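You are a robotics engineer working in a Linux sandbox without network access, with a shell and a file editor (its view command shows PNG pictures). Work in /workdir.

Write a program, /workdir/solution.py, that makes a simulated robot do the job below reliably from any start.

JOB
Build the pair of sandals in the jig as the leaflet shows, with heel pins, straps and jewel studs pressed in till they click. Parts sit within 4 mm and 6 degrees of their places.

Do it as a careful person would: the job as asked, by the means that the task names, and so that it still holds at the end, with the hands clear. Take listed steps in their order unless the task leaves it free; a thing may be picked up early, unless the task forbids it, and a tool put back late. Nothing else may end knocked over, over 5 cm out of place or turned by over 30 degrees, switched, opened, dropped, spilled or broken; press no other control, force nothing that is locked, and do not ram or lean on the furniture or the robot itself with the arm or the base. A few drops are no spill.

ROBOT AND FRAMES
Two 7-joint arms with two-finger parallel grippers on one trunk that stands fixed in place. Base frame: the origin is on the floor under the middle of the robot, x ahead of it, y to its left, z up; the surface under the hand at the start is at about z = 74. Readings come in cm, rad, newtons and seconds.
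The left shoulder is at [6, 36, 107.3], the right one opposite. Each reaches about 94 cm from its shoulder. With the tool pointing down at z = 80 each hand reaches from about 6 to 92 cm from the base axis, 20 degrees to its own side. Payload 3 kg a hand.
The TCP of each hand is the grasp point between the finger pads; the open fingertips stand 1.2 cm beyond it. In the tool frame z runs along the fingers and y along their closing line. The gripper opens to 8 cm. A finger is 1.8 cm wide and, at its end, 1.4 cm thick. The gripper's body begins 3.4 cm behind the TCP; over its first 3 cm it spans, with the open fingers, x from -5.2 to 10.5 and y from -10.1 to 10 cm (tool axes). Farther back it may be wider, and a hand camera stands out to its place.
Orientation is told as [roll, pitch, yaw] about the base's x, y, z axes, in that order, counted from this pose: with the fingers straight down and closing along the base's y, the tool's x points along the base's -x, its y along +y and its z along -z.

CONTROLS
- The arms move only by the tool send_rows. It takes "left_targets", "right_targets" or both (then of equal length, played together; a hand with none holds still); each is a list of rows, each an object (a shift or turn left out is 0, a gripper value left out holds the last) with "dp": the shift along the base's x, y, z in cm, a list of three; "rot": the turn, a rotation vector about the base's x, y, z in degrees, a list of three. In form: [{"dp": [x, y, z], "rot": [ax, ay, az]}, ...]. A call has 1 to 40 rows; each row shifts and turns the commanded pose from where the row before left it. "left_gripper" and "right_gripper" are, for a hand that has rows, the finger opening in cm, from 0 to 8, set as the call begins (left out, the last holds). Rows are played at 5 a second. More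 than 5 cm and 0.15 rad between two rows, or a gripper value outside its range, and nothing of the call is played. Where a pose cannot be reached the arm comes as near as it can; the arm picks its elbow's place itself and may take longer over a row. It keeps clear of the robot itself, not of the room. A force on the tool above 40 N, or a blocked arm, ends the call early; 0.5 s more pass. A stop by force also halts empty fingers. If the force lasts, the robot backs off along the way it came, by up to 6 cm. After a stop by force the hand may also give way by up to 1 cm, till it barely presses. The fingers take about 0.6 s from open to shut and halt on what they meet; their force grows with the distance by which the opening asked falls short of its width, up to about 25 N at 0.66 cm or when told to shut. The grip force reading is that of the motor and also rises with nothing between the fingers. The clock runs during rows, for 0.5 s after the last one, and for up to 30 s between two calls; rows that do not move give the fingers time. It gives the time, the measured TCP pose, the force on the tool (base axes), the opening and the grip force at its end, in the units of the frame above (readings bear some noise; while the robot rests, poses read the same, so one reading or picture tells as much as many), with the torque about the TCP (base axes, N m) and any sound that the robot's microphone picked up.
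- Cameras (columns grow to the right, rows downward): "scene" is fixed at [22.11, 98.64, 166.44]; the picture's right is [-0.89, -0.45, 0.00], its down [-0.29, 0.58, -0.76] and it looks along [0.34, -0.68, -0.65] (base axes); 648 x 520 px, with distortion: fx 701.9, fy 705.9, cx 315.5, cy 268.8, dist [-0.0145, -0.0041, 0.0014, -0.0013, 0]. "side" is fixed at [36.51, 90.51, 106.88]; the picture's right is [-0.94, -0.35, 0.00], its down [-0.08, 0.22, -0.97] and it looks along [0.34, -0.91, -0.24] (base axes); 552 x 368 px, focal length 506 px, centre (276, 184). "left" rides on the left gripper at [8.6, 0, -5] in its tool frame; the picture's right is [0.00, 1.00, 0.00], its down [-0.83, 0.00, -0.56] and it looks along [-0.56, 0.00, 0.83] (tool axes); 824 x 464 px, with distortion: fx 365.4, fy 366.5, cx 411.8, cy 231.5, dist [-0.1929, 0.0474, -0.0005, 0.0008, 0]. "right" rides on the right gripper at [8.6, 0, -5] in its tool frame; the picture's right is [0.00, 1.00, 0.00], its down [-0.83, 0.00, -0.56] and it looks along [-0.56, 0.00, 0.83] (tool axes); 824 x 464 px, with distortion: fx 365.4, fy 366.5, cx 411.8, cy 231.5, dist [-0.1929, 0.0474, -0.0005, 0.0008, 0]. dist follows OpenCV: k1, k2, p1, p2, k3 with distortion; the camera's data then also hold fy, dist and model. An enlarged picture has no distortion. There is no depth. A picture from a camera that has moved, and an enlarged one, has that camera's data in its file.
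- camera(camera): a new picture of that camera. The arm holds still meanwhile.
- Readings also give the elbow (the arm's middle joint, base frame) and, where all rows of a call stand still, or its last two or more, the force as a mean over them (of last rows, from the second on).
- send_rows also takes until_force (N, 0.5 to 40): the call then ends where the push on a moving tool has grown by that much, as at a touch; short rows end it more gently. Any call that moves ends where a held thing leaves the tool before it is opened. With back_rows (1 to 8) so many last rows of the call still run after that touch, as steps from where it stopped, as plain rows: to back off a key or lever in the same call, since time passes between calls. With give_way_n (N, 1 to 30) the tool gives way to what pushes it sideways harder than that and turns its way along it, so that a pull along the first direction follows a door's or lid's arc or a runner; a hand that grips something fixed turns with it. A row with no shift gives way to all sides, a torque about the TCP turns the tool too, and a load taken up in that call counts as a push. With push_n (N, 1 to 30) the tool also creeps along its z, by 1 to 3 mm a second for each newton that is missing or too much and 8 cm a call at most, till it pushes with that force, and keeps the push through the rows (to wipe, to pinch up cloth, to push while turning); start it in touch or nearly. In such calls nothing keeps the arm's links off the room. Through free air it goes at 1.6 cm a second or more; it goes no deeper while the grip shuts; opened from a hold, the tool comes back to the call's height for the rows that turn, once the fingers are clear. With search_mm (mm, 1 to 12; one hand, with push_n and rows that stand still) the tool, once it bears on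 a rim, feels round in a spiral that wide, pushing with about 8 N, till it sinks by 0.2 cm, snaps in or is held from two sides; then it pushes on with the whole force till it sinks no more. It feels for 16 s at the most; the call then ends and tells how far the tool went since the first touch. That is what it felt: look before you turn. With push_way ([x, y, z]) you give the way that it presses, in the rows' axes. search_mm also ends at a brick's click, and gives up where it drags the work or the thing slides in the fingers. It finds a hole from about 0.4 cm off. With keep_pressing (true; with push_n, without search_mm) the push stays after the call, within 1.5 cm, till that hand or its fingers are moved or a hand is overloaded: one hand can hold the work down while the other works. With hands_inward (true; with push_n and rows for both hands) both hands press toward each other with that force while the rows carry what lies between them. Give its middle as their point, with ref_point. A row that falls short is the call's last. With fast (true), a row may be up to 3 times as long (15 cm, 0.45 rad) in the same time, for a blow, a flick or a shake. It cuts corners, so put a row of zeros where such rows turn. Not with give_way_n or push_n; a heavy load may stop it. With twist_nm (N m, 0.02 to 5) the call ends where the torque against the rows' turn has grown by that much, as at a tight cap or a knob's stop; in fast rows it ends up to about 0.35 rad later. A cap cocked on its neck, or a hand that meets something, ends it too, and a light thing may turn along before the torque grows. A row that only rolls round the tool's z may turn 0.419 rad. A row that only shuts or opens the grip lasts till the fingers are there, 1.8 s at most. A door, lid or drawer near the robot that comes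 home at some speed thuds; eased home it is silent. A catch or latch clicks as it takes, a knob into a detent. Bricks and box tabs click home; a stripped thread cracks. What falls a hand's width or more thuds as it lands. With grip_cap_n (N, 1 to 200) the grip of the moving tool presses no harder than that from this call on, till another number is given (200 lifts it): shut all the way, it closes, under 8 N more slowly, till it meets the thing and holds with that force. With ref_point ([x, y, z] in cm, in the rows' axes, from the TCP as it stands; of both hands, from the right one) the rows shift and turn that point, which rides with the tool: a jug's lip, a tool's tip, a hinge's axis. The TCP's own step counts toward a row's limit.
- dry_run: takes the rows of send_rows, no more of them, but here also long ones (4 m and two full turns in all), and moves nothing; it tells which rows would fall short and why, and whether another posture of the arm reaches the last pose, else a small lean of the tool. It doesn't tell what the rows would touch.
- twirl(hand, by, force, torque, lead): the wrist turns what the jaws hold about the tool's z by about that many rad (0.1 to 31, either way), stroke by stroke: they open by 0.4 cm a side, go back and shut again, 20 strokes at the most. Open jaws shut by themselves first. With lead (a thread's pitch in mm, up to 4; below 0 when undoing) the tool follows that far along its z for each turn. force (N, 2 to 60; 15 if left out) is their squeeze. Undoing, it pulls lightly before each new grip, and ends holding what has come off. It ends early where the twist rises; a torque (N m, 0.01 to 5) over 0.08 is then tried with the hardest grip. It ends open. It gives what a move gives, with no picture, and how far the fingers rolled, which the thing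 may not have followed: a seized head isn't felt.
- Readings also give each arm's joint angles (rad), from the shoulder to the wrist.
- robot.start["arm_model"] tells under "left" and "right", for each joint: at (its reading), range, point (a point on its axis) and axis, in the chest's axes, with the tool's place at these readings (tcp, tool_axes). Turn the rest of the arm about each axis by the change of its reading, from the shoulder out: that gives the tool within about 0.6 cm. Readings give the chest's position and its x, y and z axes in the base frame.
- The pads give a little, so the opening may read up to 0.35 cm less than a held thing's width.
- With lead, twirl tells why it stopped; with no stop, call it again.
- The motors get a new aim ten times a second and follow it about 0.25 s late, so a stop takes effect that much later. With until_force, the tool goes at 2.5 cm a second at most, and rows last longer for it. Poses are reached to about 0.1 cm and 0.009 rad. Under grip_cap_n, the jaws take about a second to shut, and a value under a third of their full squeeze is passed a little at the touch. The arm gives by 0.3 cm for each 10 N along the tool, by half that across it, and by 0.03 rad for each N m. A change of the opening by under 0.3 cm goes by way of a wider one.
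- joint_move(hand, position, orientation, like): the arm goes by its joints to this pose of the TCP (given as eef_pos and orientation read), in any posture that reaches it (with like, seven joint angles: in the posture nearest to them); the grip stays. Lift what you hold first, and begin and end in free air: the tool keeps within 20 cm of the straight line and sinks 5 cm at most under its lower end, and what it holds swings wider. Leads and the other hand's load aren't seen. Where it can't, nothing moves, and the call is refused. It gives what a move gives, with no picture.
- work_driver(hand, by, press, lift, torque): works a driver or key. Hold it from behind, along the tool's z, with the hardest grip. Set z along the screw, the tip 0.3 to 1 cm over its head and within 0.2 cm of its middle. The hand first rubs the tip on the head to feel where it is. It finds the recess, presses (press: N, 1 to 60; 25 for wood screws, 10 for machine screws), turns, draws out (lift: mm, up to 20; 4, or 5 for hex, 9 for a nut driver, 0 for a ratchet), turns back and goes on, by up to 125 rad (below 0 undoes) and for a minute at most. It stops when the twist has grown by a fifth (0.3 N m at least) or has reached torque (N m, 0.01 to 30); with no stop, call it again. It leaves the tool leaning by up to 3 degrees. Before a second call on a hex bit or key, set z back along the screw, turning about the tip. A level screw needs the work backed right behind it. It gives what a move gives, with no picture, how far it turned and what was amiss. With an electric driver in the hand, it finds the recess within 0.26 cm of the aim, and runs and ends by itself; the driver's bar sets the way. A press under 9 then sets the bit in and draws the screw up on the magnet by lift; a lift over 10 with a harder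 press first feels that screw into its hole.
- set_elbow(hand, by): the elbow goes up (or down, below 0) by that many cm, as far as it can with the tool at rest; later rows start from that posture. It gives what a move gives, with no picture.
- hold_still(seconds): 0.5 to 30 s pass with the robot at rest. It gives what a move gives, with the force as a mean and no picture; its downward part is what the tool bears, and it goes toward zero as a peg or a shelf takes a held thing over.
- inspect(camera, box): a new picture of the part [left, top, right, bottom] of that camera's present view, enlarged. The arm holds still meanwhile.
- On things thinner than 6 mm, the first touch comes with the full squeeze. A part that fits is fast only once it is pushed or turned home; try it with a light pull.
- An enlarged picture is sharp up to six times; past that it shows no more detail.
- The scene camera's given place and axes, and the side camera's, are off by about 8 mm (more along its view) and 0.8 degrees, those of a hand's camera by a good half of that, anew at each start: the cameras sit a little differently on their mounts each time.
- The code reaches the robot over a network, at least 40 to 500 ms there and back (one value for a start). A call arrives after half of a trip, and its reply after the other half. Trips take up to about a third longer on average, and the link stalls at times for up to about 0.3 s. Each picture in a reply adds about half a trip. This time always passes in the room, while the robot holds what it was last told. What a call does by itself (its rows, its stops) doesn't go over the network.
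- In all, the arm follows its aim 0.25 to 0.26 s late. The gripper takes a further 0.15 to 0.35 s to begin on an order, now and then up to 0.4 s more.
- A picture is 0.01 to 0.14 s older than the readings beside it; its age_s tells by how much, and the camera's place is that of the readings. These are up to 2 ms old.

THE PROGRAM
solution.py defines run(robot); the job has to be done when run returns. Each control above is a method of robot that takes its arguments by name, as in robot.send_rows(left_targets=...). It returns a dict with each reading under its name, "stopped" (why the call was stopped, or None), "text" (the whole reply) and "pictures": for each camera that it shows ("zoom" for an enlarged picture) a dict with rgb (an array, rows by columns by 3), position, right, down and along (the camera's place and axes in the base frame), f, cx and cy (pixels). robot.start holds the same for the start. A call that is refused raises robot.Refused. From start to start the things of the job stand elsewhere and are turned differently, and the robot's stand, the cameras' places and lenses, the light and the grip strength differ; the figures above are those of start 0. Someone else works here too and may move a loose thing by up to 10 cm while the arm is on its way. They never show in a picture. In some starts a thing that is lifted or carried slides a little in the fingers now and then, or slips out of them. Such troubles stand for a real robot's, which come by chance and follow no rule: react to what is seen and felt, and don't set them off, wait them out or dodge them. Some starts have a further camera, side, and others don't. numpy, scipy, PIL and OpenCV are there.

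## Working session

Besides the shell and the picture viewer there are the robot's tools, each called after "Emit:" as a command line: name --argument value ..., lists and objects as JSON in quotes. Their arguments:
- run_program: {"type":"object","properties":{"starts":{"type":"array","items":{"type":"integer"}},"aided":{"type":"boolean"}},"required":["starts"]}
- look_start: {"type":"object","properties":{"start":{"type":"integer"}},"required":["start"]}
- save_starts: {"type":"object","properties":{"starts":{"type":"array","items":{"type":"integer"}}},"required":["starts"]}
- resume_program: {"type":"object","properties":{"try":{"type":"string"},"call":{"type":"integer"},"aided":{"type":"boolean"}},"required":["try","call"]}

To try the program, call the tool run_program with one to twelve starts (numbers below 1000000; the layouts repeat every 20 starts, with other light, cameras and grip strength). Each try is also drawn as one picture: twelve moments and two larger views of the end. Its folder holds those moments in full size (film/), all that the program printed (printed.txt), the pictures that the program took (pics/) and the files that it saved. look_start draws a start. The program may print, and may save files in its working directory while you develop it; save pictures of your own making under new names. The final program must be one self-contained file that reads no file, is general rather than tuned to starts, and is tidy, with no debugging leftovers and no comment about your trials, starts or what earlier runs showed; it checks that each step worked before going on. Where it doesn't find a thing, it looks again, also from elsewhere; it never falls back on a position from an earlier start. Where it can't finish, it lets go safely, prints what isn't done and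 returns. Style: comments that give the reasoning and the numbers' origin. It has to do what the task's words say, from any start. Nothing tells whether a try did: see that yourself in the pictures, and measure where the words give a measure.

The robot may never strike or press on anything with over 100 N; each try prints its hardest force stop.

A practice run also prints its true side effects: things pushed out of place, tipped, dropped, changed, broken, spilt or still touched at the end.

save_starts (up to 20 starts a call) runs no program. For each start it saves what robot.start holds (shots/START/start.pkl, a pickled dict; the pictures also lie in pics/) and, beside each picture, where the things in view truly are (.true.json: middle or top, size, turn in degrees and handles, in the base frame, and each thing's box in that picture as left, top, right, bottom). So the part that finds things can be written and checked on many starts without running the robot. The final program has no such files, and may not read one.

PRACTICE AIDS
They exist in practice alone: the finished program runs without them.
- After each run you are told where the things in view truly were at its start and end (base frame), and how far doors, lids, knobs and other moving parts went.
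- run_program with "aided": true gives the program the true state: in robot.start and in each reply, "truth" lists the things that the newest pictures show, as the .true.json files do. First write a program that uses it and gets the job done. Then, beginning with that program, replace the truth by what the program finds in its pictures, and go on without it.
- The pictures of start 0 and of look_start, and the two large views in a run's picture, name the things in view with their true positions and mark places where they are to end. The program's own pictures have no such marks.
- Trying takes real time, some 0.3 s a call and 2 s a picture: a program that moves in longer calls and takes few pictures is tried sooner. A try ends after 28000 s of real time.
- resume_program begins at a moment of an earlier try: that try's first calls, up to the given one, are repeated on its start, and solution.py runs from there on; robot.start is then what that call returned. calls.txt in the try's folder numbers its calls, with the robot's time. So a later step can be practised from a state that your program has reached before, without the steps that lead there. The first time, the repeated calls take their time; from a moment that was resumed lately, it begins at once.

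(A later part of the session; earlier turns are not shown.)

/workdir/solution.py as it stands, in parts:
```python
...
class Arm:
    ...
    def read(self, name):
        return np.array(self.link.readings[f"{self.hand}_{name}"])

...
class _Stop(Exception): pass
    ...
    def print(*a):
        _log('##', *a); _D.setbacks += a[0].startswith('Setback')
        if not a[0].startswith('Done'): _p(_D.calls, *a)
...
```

```bash
cd /workdir; cat src/d_search.py
```

```text
# ---------------------------------------------------------------- finding loose parts

HUES = ("black", "beige", "grey", "brown", "blue", "gold", "rim", "edge")
SEEN = 0.6      # the least score at which a part counts as seen; wrong readings score about 0.2 to 0.5
CLEAR = 0.76    # from this score on, no look-alike is to be feared
NARROWING = (0.8, 0.5, 0.3, 0.2, 0.12, 0.08)        # cm to each side of an edge in which a fit looks for it


class Ground:
    """Height of the highest thing at each spot of the table, in cells of 0.1 cm."""

    CELL, CORNER, SIZE = 0.1, np.array([-36.0, -72.0]), (920, 1440)
    STEP = np.float32(0.002)        # heights are kept as 16-bit counts of so many cm

    def __init__(self, solids):
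        self.heights, self.widened = np.zeros(self.SIZE, np.int16), {}
        layers = []
        for solid in solids:
            count = 1 if np.allclose(solid[0, :, :2], solid[-1, :, :2], atol=0.3) else 100
            rings = np.linspace(solid[0], solid[-1], count + 1)
            layers += [(upper[0, 2], lower) for lower, upper in zip(rings, rings[1:])]
        for height, outline in sorted(layers, key=lambda layer: layer[0]):
            cv2.fillConvexPoly(self.heights, self.cells(outline)[:, ::-1].astype(np.int32), round(height / self.STEP))

    def bearing(self, parts):
        """This ground with parts lying on it."""
        other = copy.copy(self)
        other.heights, other.widened = self.heights.copy(), {}
        for part in parts:
            cloud = apply(part.at, part.shape.cloud)
            np.maximum.at(other.heights, tuple(self.cells(cloud).T), np.int16(cloud[:, 2] / self.STEP))
        return other

    def cells(self, points):
        return np.clip(((points[..., :2] - self.CORNER) / self.CELL + 0.5).astype(int), 0, np.array(self.SIZE) - 1)

    def at(self, points, within):
        """The greatest height within so many cm of each point, or the least if within is negative."""
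        size = 2 * round(abs(within) / self.CELL) + 1
        if (within > 0, size) not in self.widened:
            disc = cv2.getStructuringElement(cv2.MORPH_ELLIPSE if size < 16 else cv2.MORPH_RECT, (size, size))
            self.widened[within > 0, size] = (cv2.dilate if within > 0 else cv2.erode)(self.heights, disc)
        cells = self.cells(points)
        return self.widened[within > 0, size][cells[..., 0], cells[..., 1]] * self.STEP


def spins(shape, degrees=15):
    """The turns about its own axis after which a part is the same."""
    return [pose(rotation=turn(Z, spin)) for spin in np.arange(0, 360, max(360 / shape.symmetry, degrees))]


def twin(shape, at, like):
    """Of the poses in which a part looks the same, the one nearest to another pose."""
    if shape.symmetry == ROUND:
        return pose(at[:3, 3], align(like[:3, 2], at[:3, 2]) @ like[:3, :3])
    return max((at @ spin for spin in spins(shape)), key=lambda other: np.sum(other[:3, :3] * like[:3, :3]))


def stable(shape, down):
    """A part rests with this way down if tipping it 7 degrees to any side lifts its middle."""
    corners = shape.hull - shape.middle
    tipped = unit(down + 0.12 * ring(circle(0, 0, 1, 8), 0) @ align(Z, down).T)
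    return (corners @ tipped.T).max(axis=0).min() > (corners @ down).max()


def stances(shape):
    """The ways in which a part can rest, as rotations from upright. Upright, as in a rack, comes first."""
    corners, downs = shape.hull - shape.middle, [-Z]
    for down in sorted(ConvexHull(corners).equations[:, :3], key=lambda d: (corners @ d).max()):
        if stable(shape, down):
            if shape.symmetry == ROUND:
                down = np.array([np.hypot(*down[:2]), 0, down[2]])
            twins = [down, down * [-1, -1, 1]][:shape.symmetry]
            if min(angle(other, downs).min() for other in twins) > (12 if shape.radius > 5 else 30):
                downs.append(down)
    return [align(down, -Z) for down in downs]


class Template:
    """What the colour volume should hold round a part in one stance, measured from its anchor.

    Mostly the faces that look upward count: the steep ones of a shiny part mirror the bench. A fringe
    beside the part has to lack its colour, so that it doesn't match inside something larger. Polished
    steel may take on any colour, so there the upper edges count as much, and one of them is the anchor.
    A strap on its side shows its colour only on a thin rim, which is looked for with a halo round it.
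    """

    def __init__(self, shape, stance, count):
        skin = shape.skin @ stance.T
        hues = np.array([HUES.index(c) for c in shape.colours])[shape.skin_solid]
        up = (shape.skin_normal @ stance.T)[:, 2]
        if (up > 0.3).mean() < 0.1 and "grey" in shape.paint:
            hues, up = np.where(hues == HUES.index("grey"), HUES.index("rim"), hues), np.where(up > 0.3, up, -1)
        weight = np.cumsum(np.maximum(up + 0.25, 0) ** 2)
        inner = np.searchsorted(weight, (np.arange(count) + 0.5) / count * weight[-1])
        around = (skin[inner][:, None] + ring(circle(0, 0, 0.9, 6), 0)).reshape(-1, 3)
        outer = np.nonzero(cKDTree(skin[:, :2]).query(around[:, :2])[0] > 0.55)[0]
        outer = outer[np.linspace(0, len(outer) - 1, count // 2).astype(int)]
        points, self.hues = np.r_[skin[inner], around[outer]], np.r_[hues[inner], hues[inner[outer // 6]]]
        self.weights = np.float32([1 / count] * count + [-1 / count] * len(outer))
        self.hue = np.bincount(hues[inner]).argmax()
        if shape.polished:
            upper = shape.edge[shape.sharp & (np.maximum(shape.normal1 @ stance[2], shape.normal2 @ stance[2]) > 0.5)]
            upper = upper[np.linspace(0, len(upper) - 1, count).astype(int)] @ stance.T
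            self.hue = HUES.index("edge")
            points, self.hues = np.r_[points, upper], np.r_[self.hues, [self.hue] * count]
            self.hues[count:count + len(outer)] = self.hue
            self.weights = np.r_[self.weights * np.repeat([0.3, 1], [count, len(outer)]), [0.7 / count] * count]
        own = points[(self.hues == self.hue) & (self.weights > 0)]
        anchor = own[np.linalg.norm(own - own.mean(axis=0), axis=1).argmin()]
        self.points, self.height, self.part = points - anchor, anchor[2] - skin[:, 2].min(), pose(-anchor, stance)


STANCES = {name: stances(shape) for name, shape in SHAPES.items()}
PROPPED = {"shank": [turn(Y, degrees) for degrees in (-32, 14, 28, 180, 142)]}      # it often leans on a rack
TEMPLATES = {name: [(Template(shape, s, 36), Template(shape, s, 140)) for s in STANCES[name] + PROPPED.get(name, [])]
             for name, shape in SHAPES.items()}


class Volume:
    """For each colour and each spot over the table: 1 if all views show that colour there, -1 if all
    show bare bench. Another part's colour counts as 0, for that part may only stand in front, and so
    does whatever the bench or a known part accounts for."""

    CELL, SPARE = 0.35, 12      # spare layers below and above keep a template's points inside

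    def __init__(self, views, low, high, bench, known):
        self.low = np.array([low[0], low[1], -self.SPARE * self.CELL])
        rows, columns = np.ceil((np.array(high) - low) / self.CELL).astype(int)
        heights, ballots = np.arange(0, 8.5, self.CELL), [self.votes(view, bench, known) for view in views]
        self.values = np.zeros((len(HUES), len(heights) + 2 * self.SPARE, rows, columns), np.int8)      # in hundredths
        self.values[:, :self.SPARE - 1] = -100
        for layer, height in enumerate(heights, self.SPARE):
            total = np.zeros((3, rows, columns, 3), np.float32)
            for view, (thirds, tops) in zip(views, ballots):
                lens = np.array([[view.f, 0, view.cx], [0, view.f, view.cy], [0, 0, 3]]) / 3 @ view.pose[:3, :3].T
                plane = lens @ np.c_[Y * self.CELL, X * self.CELL, np.r_[low, height] - view.pose[:3, 3]]
                for sums, third in zip(total, thirds):
                    sums += cv2.warpPerspective(cv2.copyTo(third, np.uint8(tops < height + 0.5)), plane, (columns, rows),
                                                flags=cv2.WARP_INVERSE_MAP | cv2.INTER_LINEAR)
            total = np.concatenate(np.moveaxis(total, -1, 1))
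            self.values[:, layer] = np.rint(100 * total[:-1] / np.maximum(total[-1], 1.5 * 255)).clip(-100, 100)
        # Edges are thin, so they get a halo by which a rough guess can find them.
        self.values[-1] = self.values[-1] // 2 + ndimage.maximum_filter(self.values[-1], (5, 3, 3)) // 2
        self.strides = np.array([columns, 1, rows * columns])

    def votes(self, view, bench, known):
        """For every third pixel the colours' chances and its worth, in three images, and the height of the fixed thing there."""
        scale = 0.8 * view.f / view.pose[2, 3]
        margin = int(0.5 * scale) + 3
        if view.votes is None:
            depths, clutter = view.depths(bench.triangles), view.depths(mesh(bench.clutter))
            rays = view.rays(np.moveaxis(np.indices(depths.shape)[::-1], 0, -1) * 3)
            tops = view.pose[2, 3] + rays[..., 2] / (rays @ view.pose[:3, 2]) * depths
            # A far view is coarse, and the leaflets' drawings have every colour of the kit.
            plain = ~ndimage.binary_dilation((clutter <= depths) & (clutter < 500), iterations=2)
            worth = np.clip(-30 * rays[..., 2] / view.pose[2, 3], 0, 1.2) * (rays[..., 2] < -0.2) * plain * view.valid[::3, ::3]
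            bare = np.float32(view.coat(("green", "jig", "wood")))
            steps = view.steps(scale, self.CELL) * 510 - 255
            steps[view.cover(list(BENCH.corners[np.unique(BENCH.ends[BENCH.sharp], axis=0)]) + MARKINGS, margin) & (steps > -40)] = -40
            rim = 2 * np.float32(cv2.dilate(view.coat(("grey",)), np.ones((int(0.6 * scale) | 1,) * 2))) - 255
            coats = [view.coat((hue,)) - bare for hue in HUES[:-2]] + [rim, steps, np.full_like(bare, 255)]
            view.votes = np.int16(np.stack([cv2.blur(c, (3, 3))[::3, ::3] * worth for c in coats], axis=-1)), np.float32(tops)
        votes = view.votes[0].copy()
        for part in known:
            cover = view.cover([apply(part.at, part.shape.hull)], margin)[::3, ::3]
            if part.shape.paint == ("black",):      # steel that lies on it stands out all the same
                cover &= votes[..., HUES.index("grey")] < 0.4 * votes[..., -1]
            for hue in map(HUES.index, part.shape.paint + ("rim", "edge")):
                votes[cover, hue] = np.minimum(votes[cover, hue], -0.15 * votes[cover, -1])
        return [np.ascontiguousarray(third) for third in np.split(votes, 3, axis=2)], view.votes[1]

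    def cells(self, offsets):
        return np.rint(offsets / self.CELL).astype(np.int32) @ self.strides

    def match(self, template, cells):
        return self.values.take(cells + template.hues * self.values[0].size, mode="clip") @ (template.weights / 100)

    def seeds(self, hue, spacing):
        """The spot that has a colour most clearly, out of each small block that has it at all."""
        layer, row, column = np.nonzero(self.values[hue] > 25)
        spots = (np.c_[row, column, layer] * self.CELL + self.low)[np.argsort(-self.values[hue, layer, row, column], kind="stable")]
        return spots[np.unique(np.floor(spots / spacing) @ [1, 1e3, 1e6], return_index=True)[1]]

    def guesses(self, name, ground, most):
        """Likely poses of a part: every turn of every stance at every spot of its colour, then refined."""
        shape, rough = SHAPES[name], []
        for number, (coarse, fine) in enumerate(TEMPLATES[name]):
            spots = self.seeds(coarse.hue, 1.05 if shape.radius > 8 else 0.7)
            lowest, give = spots[:, 2] - coarse.height, 0.5 + 0.2 * shape.radius
            spots = spots[(lowest > -give) & (lowest < ground.at(spots, min(shape.radius, 6)) + give) & (ground.at(spots, 0) < 11)]
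            span = 360 / shape.symmetry if abs(coarse.part[2, 2]) > 0.99 else 360
            turns = Rotation.from_rotvec(np.outer(np.arange(0, span, min(30, 60 / shape.radius)), Z), degrees=True).as_matrix()
            cells = self.cells(spots - self.low)[:, None]
            scores = np.array([self.match(coarse, cells + self.cells(coarse.points @ t.T)) for t in turns])
            best = [np.unravel_index(flat, scores.shape) for flat in np.argsort(-scores.ravel())[:300]]
            rough += [(scores[t, s], pose(spots[s], turns[t]) @ fine.part, number) for t, s in best if scores[t, s] > 0.1]
        refined = [(*self.refine(shape, TEMPLATES[name][number][1], at), number)
                   for _, at, number in varied(shape, rough, 1.2, 3 * most)]
        return [at for score, at, _ in varied(shape, refined, 0.6, most) if score > 0.2]

    def refine(self, shape, template, at):
        """Climbs to the best match nearby: tries small moves at random and follows the best tenth."""
        at, random = at @ inverse(template.part), np.random.default_rng(0)
        for size in (1, 1, 0.8, 0.6, 0.45, 0.3):
            steps = random.normal(size=(90, 6)) * size * np.r_[0.3, 0.3, 0.3, [min(0.2, 0.9 / shape.radius)] * 3]
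            turns = Rotation.from_rotvec(steps[:, 3:]).as_matrix() @ at[:3, :3]
            points = template.points @ turns.transpose(0, 2, 1) + (at[:3, 3] + steps[:, :3])[:, None]
            scores = self.match(template, self.cells(points - self.low))
            best = np.argsort(-scores)[:8]
            at = twisted(at, steps[best].mean(axis=0), at[:3, 3])
        return scores[best].mean(), at @ template.part


def apart(shape, a, b):
    """How far a part's ends lie apart in two poses (b may be many); turns that look alike don't count."""
    ends = np.c_[shape.centre + np.r_[np.eye(3), -np.eye(3)] * shape.radius * 0.7, np.ones(6)].T
    ends = ends[:, 2::3] if shape.symmetry == ROUND else ends
    twins = [ends, ends * [[-1], [-1], [1], [1]]][:shape.symmetry]
    return np.min([np.linalg.norm(a @ ends - b @ other, axis=-2).mean(axis=-1) for other in twins], axis=0)


def varied(shape, guesses, distance, most):
    """The best of these (score, pose, stance) that lie apart from one another.

    Some places and stances match more easily than others, so each counts less once it has had a turn.
    """
    if not guesses:
        return []
    scores, poses, numbers = (np.array(column) for column in zip(*guesses))
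    middles, kept = (poses @ np.r_[shape.centre, 1])[:, :2], []
    while len(kept) < most and np.isfinite(scores.max()):
        best = scores.argmax()
        kept.append(guesses[best])
        near, alike = np.linalg.norm(middles - middles[best], axis=1) < 1 + shape.radius / 2, numbers == numbers[best]
        scores = np.where(apart(shape, poses[best], poses) > distance, scores - near * (0.05 + 0.06 * alike), -np.inf)
    return kept


def settled(name, at, ground):
    """The pose in which a part would rest on level ground, if it is within 25 degrees of one."""
    shape, down = SHAPES[name], -at[2, :3]
    downs = np.array([-stance[2] @ spin[:3, :3].T for stance in STANCES[name] for spin in spins(shape, 5)])
    nearest = downs[angle(downs, down).argmin()]
    if angle(nearest, down) > 25:
        return None
    middle = apply(at, shape.centre)
    at = pose(middle, align(at[:3, :3] @ nearest, -Z)) @ shifted(at, -middle)
    points = apply(at, shape.points)
    return shifted(at, -Z * np.clip((points[:, 2] - ground.at(points, 0)).min(), -0.6, 0.6))


def painted(shape, at, views, blockers):
    """The share of a part's visible, upward faces that the views show in the part's own colours.

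    Polished steel may show any colour, but where it is black it is only a sole's empty groove.
    """
    shown = weight = 0.0
    some = np.s_[::max(1, len(shape.skin) // 150)]
    normals = shape.skin_normal[some] @ at[:3, :3].T
    points = apply(at, shape.skin[some]) + 0.03 * normals
    for view in views:
        facing = dots(normals, unit(view.pose[:3, 3] - points))
        index = np.nonzero((facing > 0.2) & view.shows(points))[0]
        if len(index):
            index = index[~view.hides(points[index], np.concatenate([apply(at, shape.triangles), *blockers]))]
            worth = facing[index] * np.maximum(normals[index, 2] + 0.25, 0.1) ** 2
            pixels = view.project(points[index])
            shown += worth @ (255 - view.coat(("black",), pixels) if shape.polished else view.coat(shape.paint, pixels)) / 255
            weight += worth.sum()
    return shown / max(weight, 1e-6)


def best_views(shape, at, views, blockers, most):
    """The views that show most of a part, and largest."""
    points = apply(at, shape.skin[::max(1, len(shape.skin) // 24)]) + 0.15 * Z
    worth = []
    for view in views:
        shown = points[view.shows(points)]
        clear = (~view.hides(shown, np.concatenate(blockers))).sum() / len(points) if len(shown) else 0
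        worth.append(clear ** 2 * min(view.f / np.linalg.norm(points[0] - view.pose[:3, 3]), 40) * (clear > 0.3))
    return [views[i] for i in np.argsort(worth)[::-1][:most] if worth[i] > 0]


class Part:
    """One part of the kit where it was last seen, with the share of its outline that was found there."""

    def __init__(self, name, at, score=0, views=()):
        self.name, self.shape, self.at, self.score, self.views = name, SHAPES[name], at, score, list(views)
        self.fitted = self.examined = False
        self.laid = 0           # how often it has been laid aside
        self.checks = 0         # how often it has been checked in a seat since it was put there
        self.failures = []      # the grips that went wrong on it

    def doubt(self):
        """It may have moved, so it is to be looked at again before it is handled."""
        self.score, self.examined = 0, False

    def adopt(self, reading):
        self.name, self.shape, self.at, self.score, self.views = reading.name, reading.shape, reading.at, reading.score, reading.views

    def points(self):
        return apply(self.at, self.shape.points)

    def triangles(self):
        return apply(self.at, self.shape.triangles)

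    def centre(self):
        return apply(self.at, self.shape.centre)

    def overlaps(self, other):
        """Whether one of the two takes up room of the other, as two readings of one thing do."""
        far = np.linalg.norm(self.centre() - other.centre()) > self.shape.radius + other.shape.radius
        if far or set(self.shape.paint).isdisjoint(other.shape.paint):
            return False
        a, b = self.points(), other.points()
        return max((cKDTree(a).query(b)[0] < 0.3).mean(), (cKDTree(b).query(a)[0] < 0.3).mean()) > 0.17


def any_stance(part, degrees):
    """A part's poses about its present middle, in every stance and at headings so far apart."""
    return [pose(part.centre(), turn(Z, heading) @ stance) @ pose(-part.shape.centre) for stance in STANCES[part.name]
            for heading in np.arange(0, 360 / part.shape.symmetry if abs(stance[2, 2]) > 0.99 else 360, degrees)]


def look_alikes(part, wanted):
    """Other readings of the same blob: the part turned end for end or over, and its sister part."""
    sisters = {"left": "right", "right": "left", "tall": "low", "low": "tall"}
    first, *rest = part.name.split()
    names = {part.name, " ".join([sisters.get(first, first)] + rest)}
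    slope = turn(Y, np.degrees(np.arctan(-np.polyfit(*part.shape.skin[:, ::2].T, 1)[0])) * (part.shape.radius > 5))
    half_turns = [np.eye(3)] + [turn(axis, 180) for axis in slope.T][:1 if part.shape.symmetry > 1 else 3]
    slides = (0, -1.2, 1.2) if part.shape.polished else (0,)        # its long, straight edges fit at any of these
    if part.shape.radius < 1.5:        # all but a ball, so any stance may be the true one
        return [(part.name, at) for at in any_stance(part, 60)]
    return [(name, part.at @ pose(part.shape.middle + slide * slope[:, 0], half) @ pose(-SHAPES[name].middle))
            for name in sorted(names & set(wanted)) for half in half_turns for slide in slides]


class Bench:
    """What is known of the work place, in the bench's frame."""

    def __init__(self):
        self.parts, self.phantoms = [], []      # phantoms: finds that a closer look didn't bear out
        self.put_up(leaflet(-25, 25))

    def put_up(self, stand):
        self.clutter = CLUTTER + [stand]
        self.triangles, self.bare = mesh(JIG + WOOD + self.clutter), Ground(JIG + STEEL + WOOD + self.clutter)
        self.solid = Ground(JIG + BOARDS + RESTS + self.clutter)        # less the holders, whose holes a part may stand in

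    def find_leaflet(self, views):
        """The leaflet behind the jig isn't fixed to the racks; till it is found it is taken to be wider."""
        known = slack((0.7, 0.7, 0.01), (0.01, 0.01, 2))
        at, score, _ = max((fit(LEAFLET, pose((0, y, 0)), views, NARROWING[:5], known, [mesh(WOOD)])
                            for y in np.arange(-4.8, 5, 1.2)), key=lambda found: found[1])
        if score > 0.4:        # where it really stands it scores 0.6 to 0.8
            self.put_up(apply(at, leaflet(-21.3, 21.3, 0.4)))

    def missing(self):
        return list((collections.Counter(KIT) - collections.Counter(part.name for part in self.parts)).elements())

    def others(self, *parts):
        return [p for p in self.parts if p not in parts]

    def blockers(self, parts, near):
        """Triangles of the fixed things, and of those parts that are close enough to hide this point.

        The parts are taken as 0.15 cm lower, so that a sole doesn't hide what lies in its groove.
        """
        return [self.triangles] + [p.triangles() - 0.15 * Z for p in parts if np.linalg.norm(p.centre() - near) < p.shape.radius + 12]

    def judge(self, name, at, views, others, ground, tilt=15):
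        """Fits a guess to the pictures. It scores less if it has the wrong colour, floats or sinks in."""
        shape = SHAPES[name]
        blockers = self.blockers(others, apply(at, shape.centre))
        views = best_views(shape, at, views, blockers, 4)
        if len(views) < 2:
            return Part(name, at, 0, views)
        at, edges, visible = fit(shape, at, views, NARROWING, slack(0.6, (tilt, tilt, 15)), blockers)
        points = apply(at, shape.points)
        floats, sinks = (points[:, 2] - ground.at(points, 0.3)).min(), (self.solid.at(points, -0.5) - points[:, 2]).max()
        rests = np.interp(max(floats, sinks), [0.25, 1], [1, 0.5])
        colour = np.interp(painted(shape, at, views, blockers), [0.2, 0.55], [0.5, 1])
        return Part(name, at, edges * rests * colour * np.interp(visible, [0.2, 0.6], [0.6, 1]), views)

    def best_reading(self, find, readings, views, others, ground):
        """Tries other readings of a find; one that rests on level ground is the likelier."""
        scored = [(find.score, find)]
        for name, at in readings:
            level = settled(name, at, ground)
            tries = [(0.04, level, 0.3)] * (level is not None) + [(0, at, 15)] * bool(level is None or SHAPES[name].radius > 4)
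            for bonus, start, tilt in tries:
                part = self.judge(name, start, views, others, ground, tilt)
                scored.append((part.score + bonus, part))
        return max(scored, key=lambda reading: reading[0])[1]

    def read_again(self, part, views, thorough=False):
        """A new reading of a known part; a thorough one also weighs its look-alikes."""
        others = self.others(part)
        ground, names = self.bare.bearing(others), self.missing() + [part.name]
        find = self.judge(part.name, part.at, views, others, ground)
        readings = look_alikes(find, names) if thorough else [(find.name, find.at)]
        return self.best_reading(find, readings, views, others, ground)

    def search(self, views, low, high, thorough=False):
        """Adds the missing parts that lie between two corners, the clearest first, and returns the doubtful finds.

        What is found is taken out of the colour volume, so that fainter things stand out in the next pass. The volume
        tells where a stubby part is but hardly how it lies, so a thorough search ends by trying it in every stance.
        """
        def new(find):
            return find.name in self.missing() and not any(map(find.overlaps, self.parts)) and not any(
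                p.name == find.name and apart(p.shape, p.at, find.at) < 1 for p in self.phantoms)

        explained, finds, low = None, [], np.maximum(low, (TABLE_EDGE, -np.inf))
        for needed, most in ((CLEAR, 2), (0.68, 5), (SEEN, 12)):
            wanted = self.missing()
            if wanted and explained != len(self.parts):
                explained, volume = len(self.parts), Volume(views, low, high, self, self.parts)
                ground = self.bare.bearing(self.parts)
            finds = [self.judge(name, at, views, self.parts, ground) for name in sorted(set(wanted))
                     for at in volume.guesses(name, ground, most + wanted.count(name))]
            finds.sort(key=lambda p: -p.score)
            for find in finds:
                if find.score > needed - 0.22 and new(find):
                    best = self.best_reading(find, look_alikes(find, self.missing()), views, self.parts, ground)
                    if best.score > needed and new(best):
                        self.parts.append(best)
        for name in sorted(set(self.missing())) * thorough:
            for find in [find for find in finds if find.name == name and find.shape.radius < 5 and new(find)][:1]:
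                best = max((self.judge(name, at, views, self.parts, ground) for at in any_stance(find, 30)), key=lambda p: p.score)
                self.parts += [best] * bool(best.score > SEEN and new(best))
        return list(filter(new, finds))
```

```bash
cd /workdir; cat tools/build.py; python tools/build.py; python - <<'E'
import ast,re,collections
s=open('solution.py').read()
print(sum(len(l)>130 for l in s.splitlines()), max(map(len,s.splitlines())), sum(len(l)>120 for l in s.splitlines()))
for i,l in enumerate(s.splitlines(),1):
    if len(l)>130: print(i,len(l),l[:90])
t=ast.parse(s)
words=collections.Counter(re.findall(r'[A-Za-z_]\w*',s))
for n in ast.walk(t):
    if isinstance(n,(ast.FunctionDef,ast.ClassDef)) and words[n.name]<2: print('unused def',n.name)
    if isinstance(n,ast.FunctionDef):
        st={x.id for x in ast.walk(n) if isinstance(x,ast.Name) and isinstance(x.ctx,ast.Store)}|{a.arg for a in n.args.args}
        ld={x.id for x in ast.walk(n) if isinstance(x,ast.Name) and isinstance(x.ctx,ast.Load)}
        for v in st-ld-{'_','self'}: print('unused local',n.name,v)
for n in t.body:
    if isinstance(n,ast.Assign):
        for x in ast.walk(n):
            if isinstance(x,ast.Name) and isinstance(x.ctx,ast.Store) and words[x.id]<2: print('unused global',x.id)
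attrs=collections.Counter((x.attr,type(x.ctx).__name__) for x in ast.walk(t) if isinstance(x,ast.Attribute))
print([a for a,c in attrs if c=='Store' and not attrs[a,'Load']])
E
head -30 solution.py
```

```text
import glob,sys
s=''.join(open(f).read() for f in sorted(glob.glob('/workdir/src/*.py')))
for f in sys.argv[1:]: s+='\n\n'+open(f).read()
open('/workdir/solution.py','w').write(s); compile(s,'solution.py','exec'); print(len(s.splitlines()),'lines')
2914 lines
16 140 82
588 132             inner, outer = (view.coat(self.shape.paint, pixels[:, None] + (offsets[2:-2, N
888 135             steps[view.cover(list(BENCH.corners[np.unique(BENCH.ends[BENCH.sharp], axis=0)
910 132         spots = (np.c_[row, column, layer] * self.CELL + self.low)[np.argsort(-self.values
919 131             spots = spots[(lowest > -give) & (lowest < ground.at(spots, min(shape.radius, 
1028 134         self.name, self.shape, self.at, self.score, self.views = reading.name, reading.sha
1099 134         return [self.triangles] + [p.triangles() - 0.15 * Z for p in parts if np.linalg.no
1160 131                 best = max((self.judge(name, at, views, self.parts, ground) for at in any_
1591 134     "shank": [(on_arch(x, 0.08), Y, 1.5, cost) for x, cost in ((1.8, 0), (0, 0.3), (-1.3, 
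1978 131     return 20 + np.linalg.norm(at[:2, 3] - (STRIP[1][0], STRIP[1][1] * np.sign(at[1, 3])))
2006 132     onward = functools.lru_cache(None)(lambda *travel: ease_of_picking(part, shifted(part.
2044 140         plans = grips.plans(picks, puts) + grips.handovers(picks, puts, *arms, covered) + 
2184 133         free = (headroom(ground, tools, 8, 1.5) > 1.5) & (strain < 1.5) & ((hands_gap(tool
2201 134         arm = min(self.arms, key=lambda a: np.linalg.norm(a.tool()[:2, 3] - middle[:2]) - 
2513 131         wanted = np.r_[apply(part.at, part.shape.edge[::1 + len(part.shape.edge) // 300]),
2838 131                     plans += [(plan.cost + 2.5, plan, seat) for plan in grips.handovers(pi
2845 137         there, onward = (arm.any_route(goal, ground, self.other(arm).tool(), start)[0] for
unused local usable_turns opening
unused local __init__ sums
unused def __str__
['solids']
import collections
import copy
import functools
import itertools

import cv2
import numpy as np
from scipy import ndimage
from scipy.spatial import ConvexHull, cKDTree
from scipy.spatial.transform import Rotation

X, Y, Z = np.eye(3)
HANDS = ("left", "right")
SIDE = {"left": 1, "right": -1}
ROUND = 360     # the symmetry of a turned part


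# ---------------------------------------------------------------- poses (4 x 4, cm)

def turn(axis, degrees):
    """Rotation matrix about an axis."""
    return Rotation.from_rotvec(unit(axis) * np.radians(degrees)).as_matrix()


def pose(position=(0, 0, 0), rotation=np.eye(3)):
    result = np.eye(4)
    result[:3, :3], result[:3, 3] = rotation, position
    return result
```

```bash
cd /workdir; cat src/c_vision.py; grep -n "solids" src/*.py | grep -v "def \|a_base\|b_models" | head; grep -n "\.solids" tools/*.py | head -5
```

```text
# ---------------------------------------------------------------- pictures

TINT_LOW, TINT_STEP, TINT_BINS = np.float32([-0.7, -0.5, 2.6]), np.float32([0.021, 0.024, 0.2]), (64, 64, 16)


@functools.lru_cache(None)
def chances(paint):
    """For each bin of tints the chance, 0 to 255, that it is one of these colours."""
    tints = np.indices(TINT_BINS, np.float32).reshape(3, -1).T * TINT_STEP + TINT_LOW
    odds = {name: np.exp(-0.5 * (((tints - mean) / spread) ** 2).sum(axis=1)) / np.prod(spread)
            for name, (mean, spread) in COLOURS.items()}
    return np.uint8(255 * sum(odds[name] for name in paint) / (sum(odds.values()) + 2))     # 2: a floor for other colours


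class View:
    """A pinhole picture and where it was taken from."""

    def __init__(self, picture, hand=None, mount=np.eye(4), cast=np.zeros(3)):
        self.hand, self.cast = hand, cast
        self.f, self.cx, self.cy = picture["f"], picture["cx"], picture["cy"]
        self.rgb = picture["rgb"]
        self.valid = np.ones(self.rgb.shape[:2], np.uint8)
        if "dist" in picture:
            self.straighten(picture)
        u, _, vt = np.linalg.svd(np.array([picture["right"], picture["down"], picture["along"]]).T)
        self.told = pose(picture["position"], u @ vt)
        self.pose = self.told @ mount
        self.screens = np.zeros((0, 3, 3))      # triangles, in the camera's frame, that block its sight
        self.levels, self.bins, self.votes = {}, None, None

    def straighten(self, picture):
        """Takes the lens's distortion out; the picture grows so as to keep its corners."""
        height, width = self.rgb.shape[:2]
        size = (int(width * 1.25), int(height * 1.2))
        old = np.array([[self.f, 0, self.cx], [0, picture["fy"], self.cy], [0, 0, 1]])
        self.cx, self.cy = size[0] / 2, size[1] / 2
        new = np.array([[self.f, 0, self.cx], [0, self.f, self.cy], [0, 0, 1]])
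        maps = cv2.initUndistortRectifyMap(old, np.array(picture["dist"]), None, new, size, cv2.CV_32FC1)
        self.rgb = cv2.remap(self.rgb, *maps, cv2.INTER_CUBIC, borderMode=cv2.BORDER_REPLICATE)
        self.valid = cv2.erode(cv2.remap(self.valid, *maps, cv2.INTER_NEAREST), np.ones((5, 5)))

    def local(self, points):
        return (points - self.pose[:3, 3]) @ self.pose[:3, :3]

    def pixels(self, local):
        return local[..., :2] / np.maximum(local[..., 2:], 0.5) * self.f + [self.cx, self.cy]

    def project(self, points):
        return self.pixels(self.local(points))

    def rays(self, pixels):
        pixels = np.asarray(pixels, float)
        flat = (pixels - [self.cx, self.cy]) / self.f
        return unit(np.concatenate([flat, np.ones_like(flat[..., :1])], axis=-1) @ self.pose[:3, :3].T)

    def look_up(self, image, pixels):
        """Values of a one-channel image of this picture's size at these pixels; 0 outside it."""
        column, row = np.rint(pixels[..., 0]).astype(int), np.rint(pixels[..., 1]).astype(int)
        inside = (column >= 0) & (column < image.shape[1]) & (row >= 0) & (row < image.shape[0])
        return np.where(inside, image[row * inside, column * inside], 0)

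    def shows(self, points):
        local = self.local(np.asarray(points))
        return (local[..., 2] > 2) & (self.look_up(self.valid, self.pixels(local)) > 0)

    def tints(self):
        """Each pixel's two colour ratios and brightness, with the camera's cast taken out."""
        r, g, b = np.log(cv2.GaussianBlur(self.rgb, (0, 0), 0.8) + np.float32(8)).transpose(2, 0, 1)
        return np.stack([r - g, g - b, (r + g + b) / 3], axis=-1) - np.float32(self.cast)

    def off_colour(self):
        """By how much the wood and the green table differ from their usual tints."""
        some = self.tints()[::4, ::4][self.valid[::4, ::4] > 0]
        off = np.vstack([some - COLOURS[name][0] for name in ("wood", "green")] + [np.zeros(3)])
        return np.median(off[(np.abs(off[:, :2]) < 0.12).all(axis=1)], axis=0)

    def coat(self, paint, pixels=None):
        """For some pixels or for all, the chance, 0 to 255, that they have one of these colours."""
        if self.bins is None:
            bins = np.moveaxis((self.tints() - TINT_LOW) / TINT_STEP + 0.5, -1, 0).astype(int)
            self.bins = np.uint16(np.ravel_multi_index(tuple(bins), TINT_BINS, mode="clip"))
        return chances(paint)[self.bins if pixels is None else self.look_up(self.bins, pixels)]

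    def steps(self, scale, within):
        """For each pixel, 0 to 1, whether a sharp step in colour lies near. scale is in pixels to a cm."""
        blur = max(0.6, 0.04 * scale)
        colours = np.log(cv2.GaussianBlur(self.rgb, (0, 0), blur) + np.float32(20))
        slope = np.hypot(cv2.Sobel(colours, -1, 1, 0), cv2.Sobel(colours, -1, 0, 1)).max(axis=2) * blur
        size = int(within * scale / 2) * 2 + 1
        return cv2.dilate(np.clip(slope / 0.25 - 0.5, 0, 1), np.ones((size, size)))

    def cover(self, groups, margin):
        """The pixels in or near the convex outline of one of these groups of points."""
        mask = np.zeros_like(self.valid)
        for points in groups:
            outline = cv2.convexHull(np.rint(self.project(points)).astype(np.int32))
            if self.local(points)[:, 2].min() > 0.5:
                cv2.polylines(cv2.fillConvexPoly(mask, outline, 1), [outline], True, 1, margin)
        return mask > 0

    def profiles(self, pixels, step):
        """Log colour at these pixels, smoothed to suit samples that lie step pixels apart.

        The logarithm gives an edge on a black part about the weight of one on a white part.
        """
        level = int(np.clip(np.floor(np.log2(max(step, 1)) + 0.3), 0, 4))
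        if level not in self.levels:
            image = self.rgb
            for _ in range(level):
                image = cv2.pyrDown(image)
            self.levels[level] = image if level else cv2.GaussianBlur(image, (0, 0), 0.6)
        colours = cv2.remap(self.levels[level], np.float32(pixels / 2 ** level), None, cv2.INTER_LINEAR,
                            borderMode=cv2.BORDER_REPLICATE)
        return np.log(colours + np.float32(20))

    def depths(self, triangles):
        """Depth of the nearest of these triangles and the screens, for every third pixel."""
        nearness = np.full(self.valid[::3, ::3].shape, 1e-3, np.float32)
        corners = np.concatenate([self.local(triangles), self.screens])
        rows, columns = np.indices(nearness.shape, np.float32) * 3
        for triangle in corners[(corners[..., 2].max(axis=1) > 1) & (np.linalg.det(corners) < -1e-6)]:
            outline = []        # what lies more than 1 cm before the camera
            for a, b in zip(triangle, np.roll(triangle, -1, axis=0)):
                outline += [a] * bool(a[2] > 1)
                if (a[2] > 1) != (b[2] > 1):
                    outline.append(a + (b - a) * (1 - a[2]) / (b[2] - a[2]))
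            spots = np.rint(self.pixels(np.array(outline)) / 3).astype(np.int32)
            low, high = np.maximum(spots.min(axis=0), 0), np.maximum(spots.max(axis=0) + 1, 0)
            window = np.s_[low[1]:high[1], low[0]:high[0]]
            if nearness[window].size:
                inside = cv2.fillConvexPoly(np.zeros(nearness[window].shape, np.uint8), spots - low, 1)
                a, b, c = np.linalg.solve(triangle, np.ones(3))
                plane = (a * (columns[window] - self.cx) + b * (rows[window] - self.cy)) / self.f + c
                nearness[window] = np.maximum(nearness[window], np.minimum(plane, 1 / max(triangle[:, 2].min(), 1)) * inside)
        return 1 / nearness

    def hides(self, points, triangles):
        """Which of the points lie behind one of the triangles or of this view's screens."""
        local = self.local(points)
        corners = np.concatenate([self.local(triangles), self.screens])
        corners = corners[(corners[..., 2].max(axis=1) > 1) & (np.linalg.det(corners) < -1e-9)]
        flat, spots = corners[..., :2] / np.maximum(corners[..., 2:], 1e-3), local[:, :2] / local[:, 2:]
        low, high = flat.min(axis=1), flat.max(axis=1)
        near = (high > spots.min(axis=0)).all(axis=1) & (low < spots.max(axis=0)).all(axis=1)
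        corners, low, high = corners[near], low[near], high[near]
        i, j = np.nonzero((spots[:, :1] > low[:, 0]) & (spots[:, :1] < high[:, 0])
                          & (spots[:, 1:] > low[:, 1]) & (spots[:, 1:] < high[:, 1]))
        # The point as a mix of the three corners: all shares positive and over 1 in sum is behind.
        shares = np.einsum("nk,nkc->nc", local[i], np.linalg.inv(corners)[j])
        behind = (shares.min(axis=1) > 0) & (shares.sum(axis=1) > 1 + 0.05 / local[i, 2])
        return np.bincount(i[behind], minlength=len(points)) > 0


class Edges:
    """The edge samples of a shape that one view should show, and where it does show them."""

    def __init__(self, view, shape, at, blockers=(), most=320):
        self.view, self.shape = view, shape
        sight = apply(inverse(at), view.pose[:3, 3]) - shape.edge
        front1, front2 = dots(sight, shape.normal1) > 0, dots(sight, shape.normal2) > 0
        wanted = (front1 != front2) | (front1 & shape.sharp)
        wanted &= np.abs(dots(unit(sight), shape.tangent)) < 0.93
        index = np.nonzero(wanted & view.shows(apply(at, shape.edge)))[0]
        self.wanted = shape.length[wanted].sum()
        if len(index):
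            lift = np.where(shape.mark[index], 0.25, 0.03)      # a hole's rim may lie down in a groove
            proud = shape.edge[index] + lift[:, None] * unit(shape.normal1[index] + shape.normal2[index])
            index = index[~view.hides(apply(at, proud), np.concatenate([apply(at, shape.triangles), *blockers]))]
        self.seen = shape.length[index].sum()
        self.index = index[::max(1, int(np.ceil(len(index) / most)))]
        self.contour = (front1 != front2)[self.index]
        self.outline = self.contour | shape.mark[self.index]
        # Across a contour, the way out of the shape lies between its two faces' normals.
        self.outward = (shape.normal1 + shape.normal2)[self.index]

    def search(self, at, reach):
        """Looks up to reach cm to both sides of each sample for the step in colour that is its edge."""
        view, steps = self.view, 8
        local = view.local(apply(at, self.shape.edge[self.index]))
        tangent = self.shape.tangent[self.index] @ at[:3, :3].T @ view.pose[:3, :3]
        pixels = view.pixels(local)
        along = unit(view.pixels(local + 0.01 * tangent) - pixels)
        across = along[:, ::-1] * [1, -1]
        outward = view.pixels(local + 0.01 * self.outward @ at[:3, :3].T @ view.pose[:3, :3]) - pixels
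        across *= np.where(dots(across, outward) < 0, -1, 1)[:, None]
        self.scale = view.f / np.median(local[:, 2])            # pixels to a cm
        step = max(0.8, reach * self.scale / steps)
        offsets = np.arange(-steps - 2, steps + 3) * step
        beside = min(1.5 * step + 1, 0.12 * self.scale)
        line = pixels[:, None] + offsets[:, None] * across[:, None]
        colours = sum(view.profiles(line + way * beside * along[:, None], step) for way in (-1, 0, 1)) / 3
        slope = np.sqrt((colours[:, 2:] - colours[:, :-2]) ** 2 @ np.ones(3))
        before, middle, after = slope[:, :-2], slope[:, 1:-1], slope[:, 2:]
        peak = (middle >= before) & (middle > after) & (middle > 0.035)
        nearness = np.exp(-0.5 * (np.arange(-steps, steps + 1) / (0.6 * steps)) ** 2)
        fitting = np.ones(middle.shape)
        if self.shape.paint and reach > 0.12:
            # In a wide search, favour a step that has the shape's own colour on its inner side only.
            gap = max(step, 2.0)
            inner, outer = (view.coat(self.shape.paint, pixels[:, None] + (offsets[2:-2, None] + way * gap) * across[:, None]) / 255
                            for way in (-1, 1))
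            fitting = np.where(self.contour[:, None], 0.25 + 0.75 * np.maximum(inner - outer, 0), 0.5)
        best = np.argmax(peak * np.minimum(middle, 0.6) ** 0.7 * nearness * fitting, axis=1)
        rows = np.arange(len(best))
        self.fitting = fitting[rows, best]
        b, m, a = before[rows, best], middle[rows, best], after[rows, best]
        offset = (best - steps + 0.5 * (b - a) / np.minimum(b - 2 * m + a, -1e-6) * peak[rows, best]) * step
        self.strength = m * peak[rows, best]
        # Each find is kept as the plane through the camera and the edge, in the camera's frame.
        found = (pixels + offset[:, None] * across - [view.cx, view.cy]) / view.f
        self.planes = unit(np.cross(np.c_[found, np.ones(len(found))], np.c_[along, np.zeros(len(found))]))

    def errors(self, at):
        """Sample points, the normals of their planes, and their distances from these planes."""
        points = apply(at, self.shape.edge[self.index])
        normals = self.planes @ self.view.pose[:3, :3].T
        return points, normals, dots(points - self.view.pose[:3, 3], normals)

    def weights(self, errors, reach, ease=1):
        """Weak steps count less, and so do finds that disagree with the rest (Cauchy weights).

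        A crease inside the outline is trusted only in a narrow search: in a wide one it is drawn to
        the stronger outline beside it. Neighbouring samples err alike, so a view counts as 40 at most.
        """
        spread = max(0.22 * reach, 0.6 / self.scale)
        trust = np.minimum(self.strength / 0.15, 1) * np.where(self.outline, 1, 0.15 if reach > 0.12 else 0.6)
        trust = trust * self.fitting * min(1, 40 / len(errors))
        return trust / (1 + (errors / spread / ease) ** 2) ** 2 / (spread + 0.01) ** 2

    def found(self, at):
        """The share of the outline that the picture shows within 0.04 cm, or 1.2 pixels."""
        close = np.abs(self.errors(at)[2]) < max(0.04, 1.2 / self.scale)
        return np.average(close * np.minimum(self.strength / 0.1, 1), weights=np.where(self.outline, 1, 0.2))


def twist_between(a, b, about):
    """The twist about a point that takes pose a to pose b."""
    return np.r_[apply(b @ inverse(a), about) - about, turn_between(a, b)]


def slack(shift, degrees, axes=np.eye(3)):
    """Inverse covariance of a pose that is known to within so many cm and degrees, in these axes."""
    both = np.kron(np.eye(2), axes)
    return both @ np.diag(1 / np.r_[np.ones(3) * shift, np.radians(np.ones(3) * degrees)] ** 2) @ both.T


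def fit(shape, at, views, reaches, known=slack(1.5, 20), blockers=(), about=None):
    """Moves a shape till its edges lie on those in the views, with ever narrower searches.

    Returns the pose, the share of its visible outline that was found, and the share that was visible.
    """
    start, finds = at, []
    about = apply(at, shape.centre) if about is None else about
    for number, reach in enumerate(reaches):
        if number % 2 == 0:
            finds = [Edges(view, shape, at, blockers) for view in views]
            finds = [e for e in finds if len(e.index) > 8]
        for edges in finds:
            edges.search(at, reach)
        for ease in (4, 2, 1.3, 1):
            normal, pull = known.copy(), known @ twist_between(start, at, about)
            for edges in finds:
                points, planes, errors = edges.errors(at)
                slopes = np.c_[planes, np.cross(points - about, planes)]
                weighted = slopes * edges.weights(errors, reach, ease)[:, None]
                normal += weighted.T @ slopes
                pull += weighted.T @ errors
            at = twisted(at, -np.linalg.solve(normal, pull), about)
    if not finds:
        return start, 0.0, 0.0
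    seen = [e.seen for e in finds]
    return at, np.average([e.found(at) for e in finds], weights=seen), max(e.seen / e.wanted for e in finds)


# ---------------------------------------------------------------- the bench and the cameras' mounts

def find_bench(views, table):
    """Rough pose of the bench: the place and turn at which its plan best matches wood and green."""
    cell = 0.5
    x, y = np.meshgrid(np.arange(15, 115, cell), np.arange(-80, 80, cell), indexing="ij")
    ground = np.stack([x, y, np.full_like(x, table + 0.4)], axis=-1)
    votes = np.zeros(x.shape, np.float32)
    for view in views:
        r, g, b = np.log(cv2.blur(view.rgb, (3, 3)) + np.float32(10)).transpose(2, 0, 1)
        wooden = ((r > g + 0.06) & (g > b + 0.22)).astype(np.float32) - (g > r + 0.1)
        votes += view.look_up(wooden, view.project(ground)) * view.shows(ground)
    size, centre = 200, np.array([14.0, 0])
    plan = np.zeros((size, size), np.float32)
    for solid, value in [(box(-8, 32, -40, 40, 0, 1), -1)] + [(s, 1) for s in WOOD]:
        corners = (solid[0, :, :2] - centre) / cell + size / 2
        cv2.fillPoly(plan, [np.rint(corners[:, ::-1]).astype(np.int32)], value)
    best = (-np.inf, None)
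    for degrees in np.arange(-40, 41, 2.0):
        turned = cv2.warpAffine(plan, cv2.getRotationMatrix2D((size / 2, size / 2), degrees, 1), (size, size))
        match = cv2.filter2D(np.clip(votes, -1, 1), -1, turned, borderType=cv2.BORDER_CONSTANT)
        spot = np.unravel_index(match.argmax(), match.shape)
        if match[spot] > best[0]:
            rotation = turn(Z, degrees)
            best = (match[spot], pose([x[spot], y[spot], table] - rotation[:, :2] @ centre, rotation))
    return best[1]


def calibrate(views, camera, bench, mount):
    """The bench's pose in one arm's readings, and how that arm's camera really sits on its mount.

    The bench gives the camera's aim; the open fingers, which are close by, give its place on the hand.
    """
    fingers = Shape(finger_solids(8), step=0.1)
    start, about = bench, apply(bench, BENCH.centre)
    known = np.zeros((12, 12))
    known[:6, :6], known[6:, 6:] = slack((2, 2, 0.5), (0.3, 0.3, 3)), slack(0.6, 0.6)
    for reach in (1.6, 1.2, 0.8, 0.5, 0.3, 0.2, 0.12):
        finds = []
        for view in views:
            tool = view.told @ inverse(camera)
            view.pose = view.told @ mount
            view.screens = np.zeros((0, 3, 3))
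            finds.append((Edges(view, fingers, tool), tool, min(reach, 0.6)))
            view.screens = view.local(apply(tool, fingers.triangles))
            finds.append((Edges(view, BENCH, bench, most=500), None, reach))
        finds = [f for f in finds if len(f[0].index) > 8]
        for edges, tool, width in finds:
            edges.search(bench if tool is None else tool, width)
        for ease in (4, 2, 1.3, 1):
            off = np.r_[twist_between(start, bench, about), mount[:3, 3], turn_between(np.eye(4), mount)]
            normal, pull = known.copy(), known @ off
            for edges, tool, width in finds:
                points, planes, errors = edges.errors(bench if tool is None else tool)
                slopes = np.c_[np.c_[planes, np.cross(points - about, planes)] * (tool is None),
                               -edges.planes, -np.cross(edges.view.local(points), edges.planes)]
                weighted = slopes * edges.weights(errors, width, ease)[:, None] * (4 if tool is None else 0.3)
                normal += weighted.T @ slopes
                pull += weighted.T @ errors
            step = -np.linalg.solve(normal, pull)
            bench, mount = twisted(bench, step[:6], about), mount @ twisted(np.eye(4), step[6:], np.zeros(3))
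            for view in views:
                view.pose = view.told @ mount
    return bench, mount, np.mean([edges.found(bench) for edges, tool, _ in finds if tool is None])
src/c_vision.py:310:    fingers = Shape(finger_solids(8), step=0.1)
src/d_search.py:20:        for solid in solids:
src/e_arm.py:13:    shape = Shape(solids, step=spacing)
src/e_arm.py:18:PAD, BACKING, SHAFT = finger_solids(0)[:3]
src/e_arm.py:172:        return apply(self.tool(), mesh(finger_solids(self.read("opening"))))
src/f_plan.py:66:    """Which points lie in one of these convex solids, or within a margin of it."""
src/f_plan.py:68:    for solid in solids:
src/f_plan.py:266:        solids = finger_solids(one.width + 2 * own)
src/f_plan.py:268:            if inside(solids, fingers + away, 0.25).any() or inside(BODY, fingers + away, 0.8).any():
src/f_plan.py:270:    return not inside(solids, apply(relative, BODY_POINTS), 0.8).any()
```

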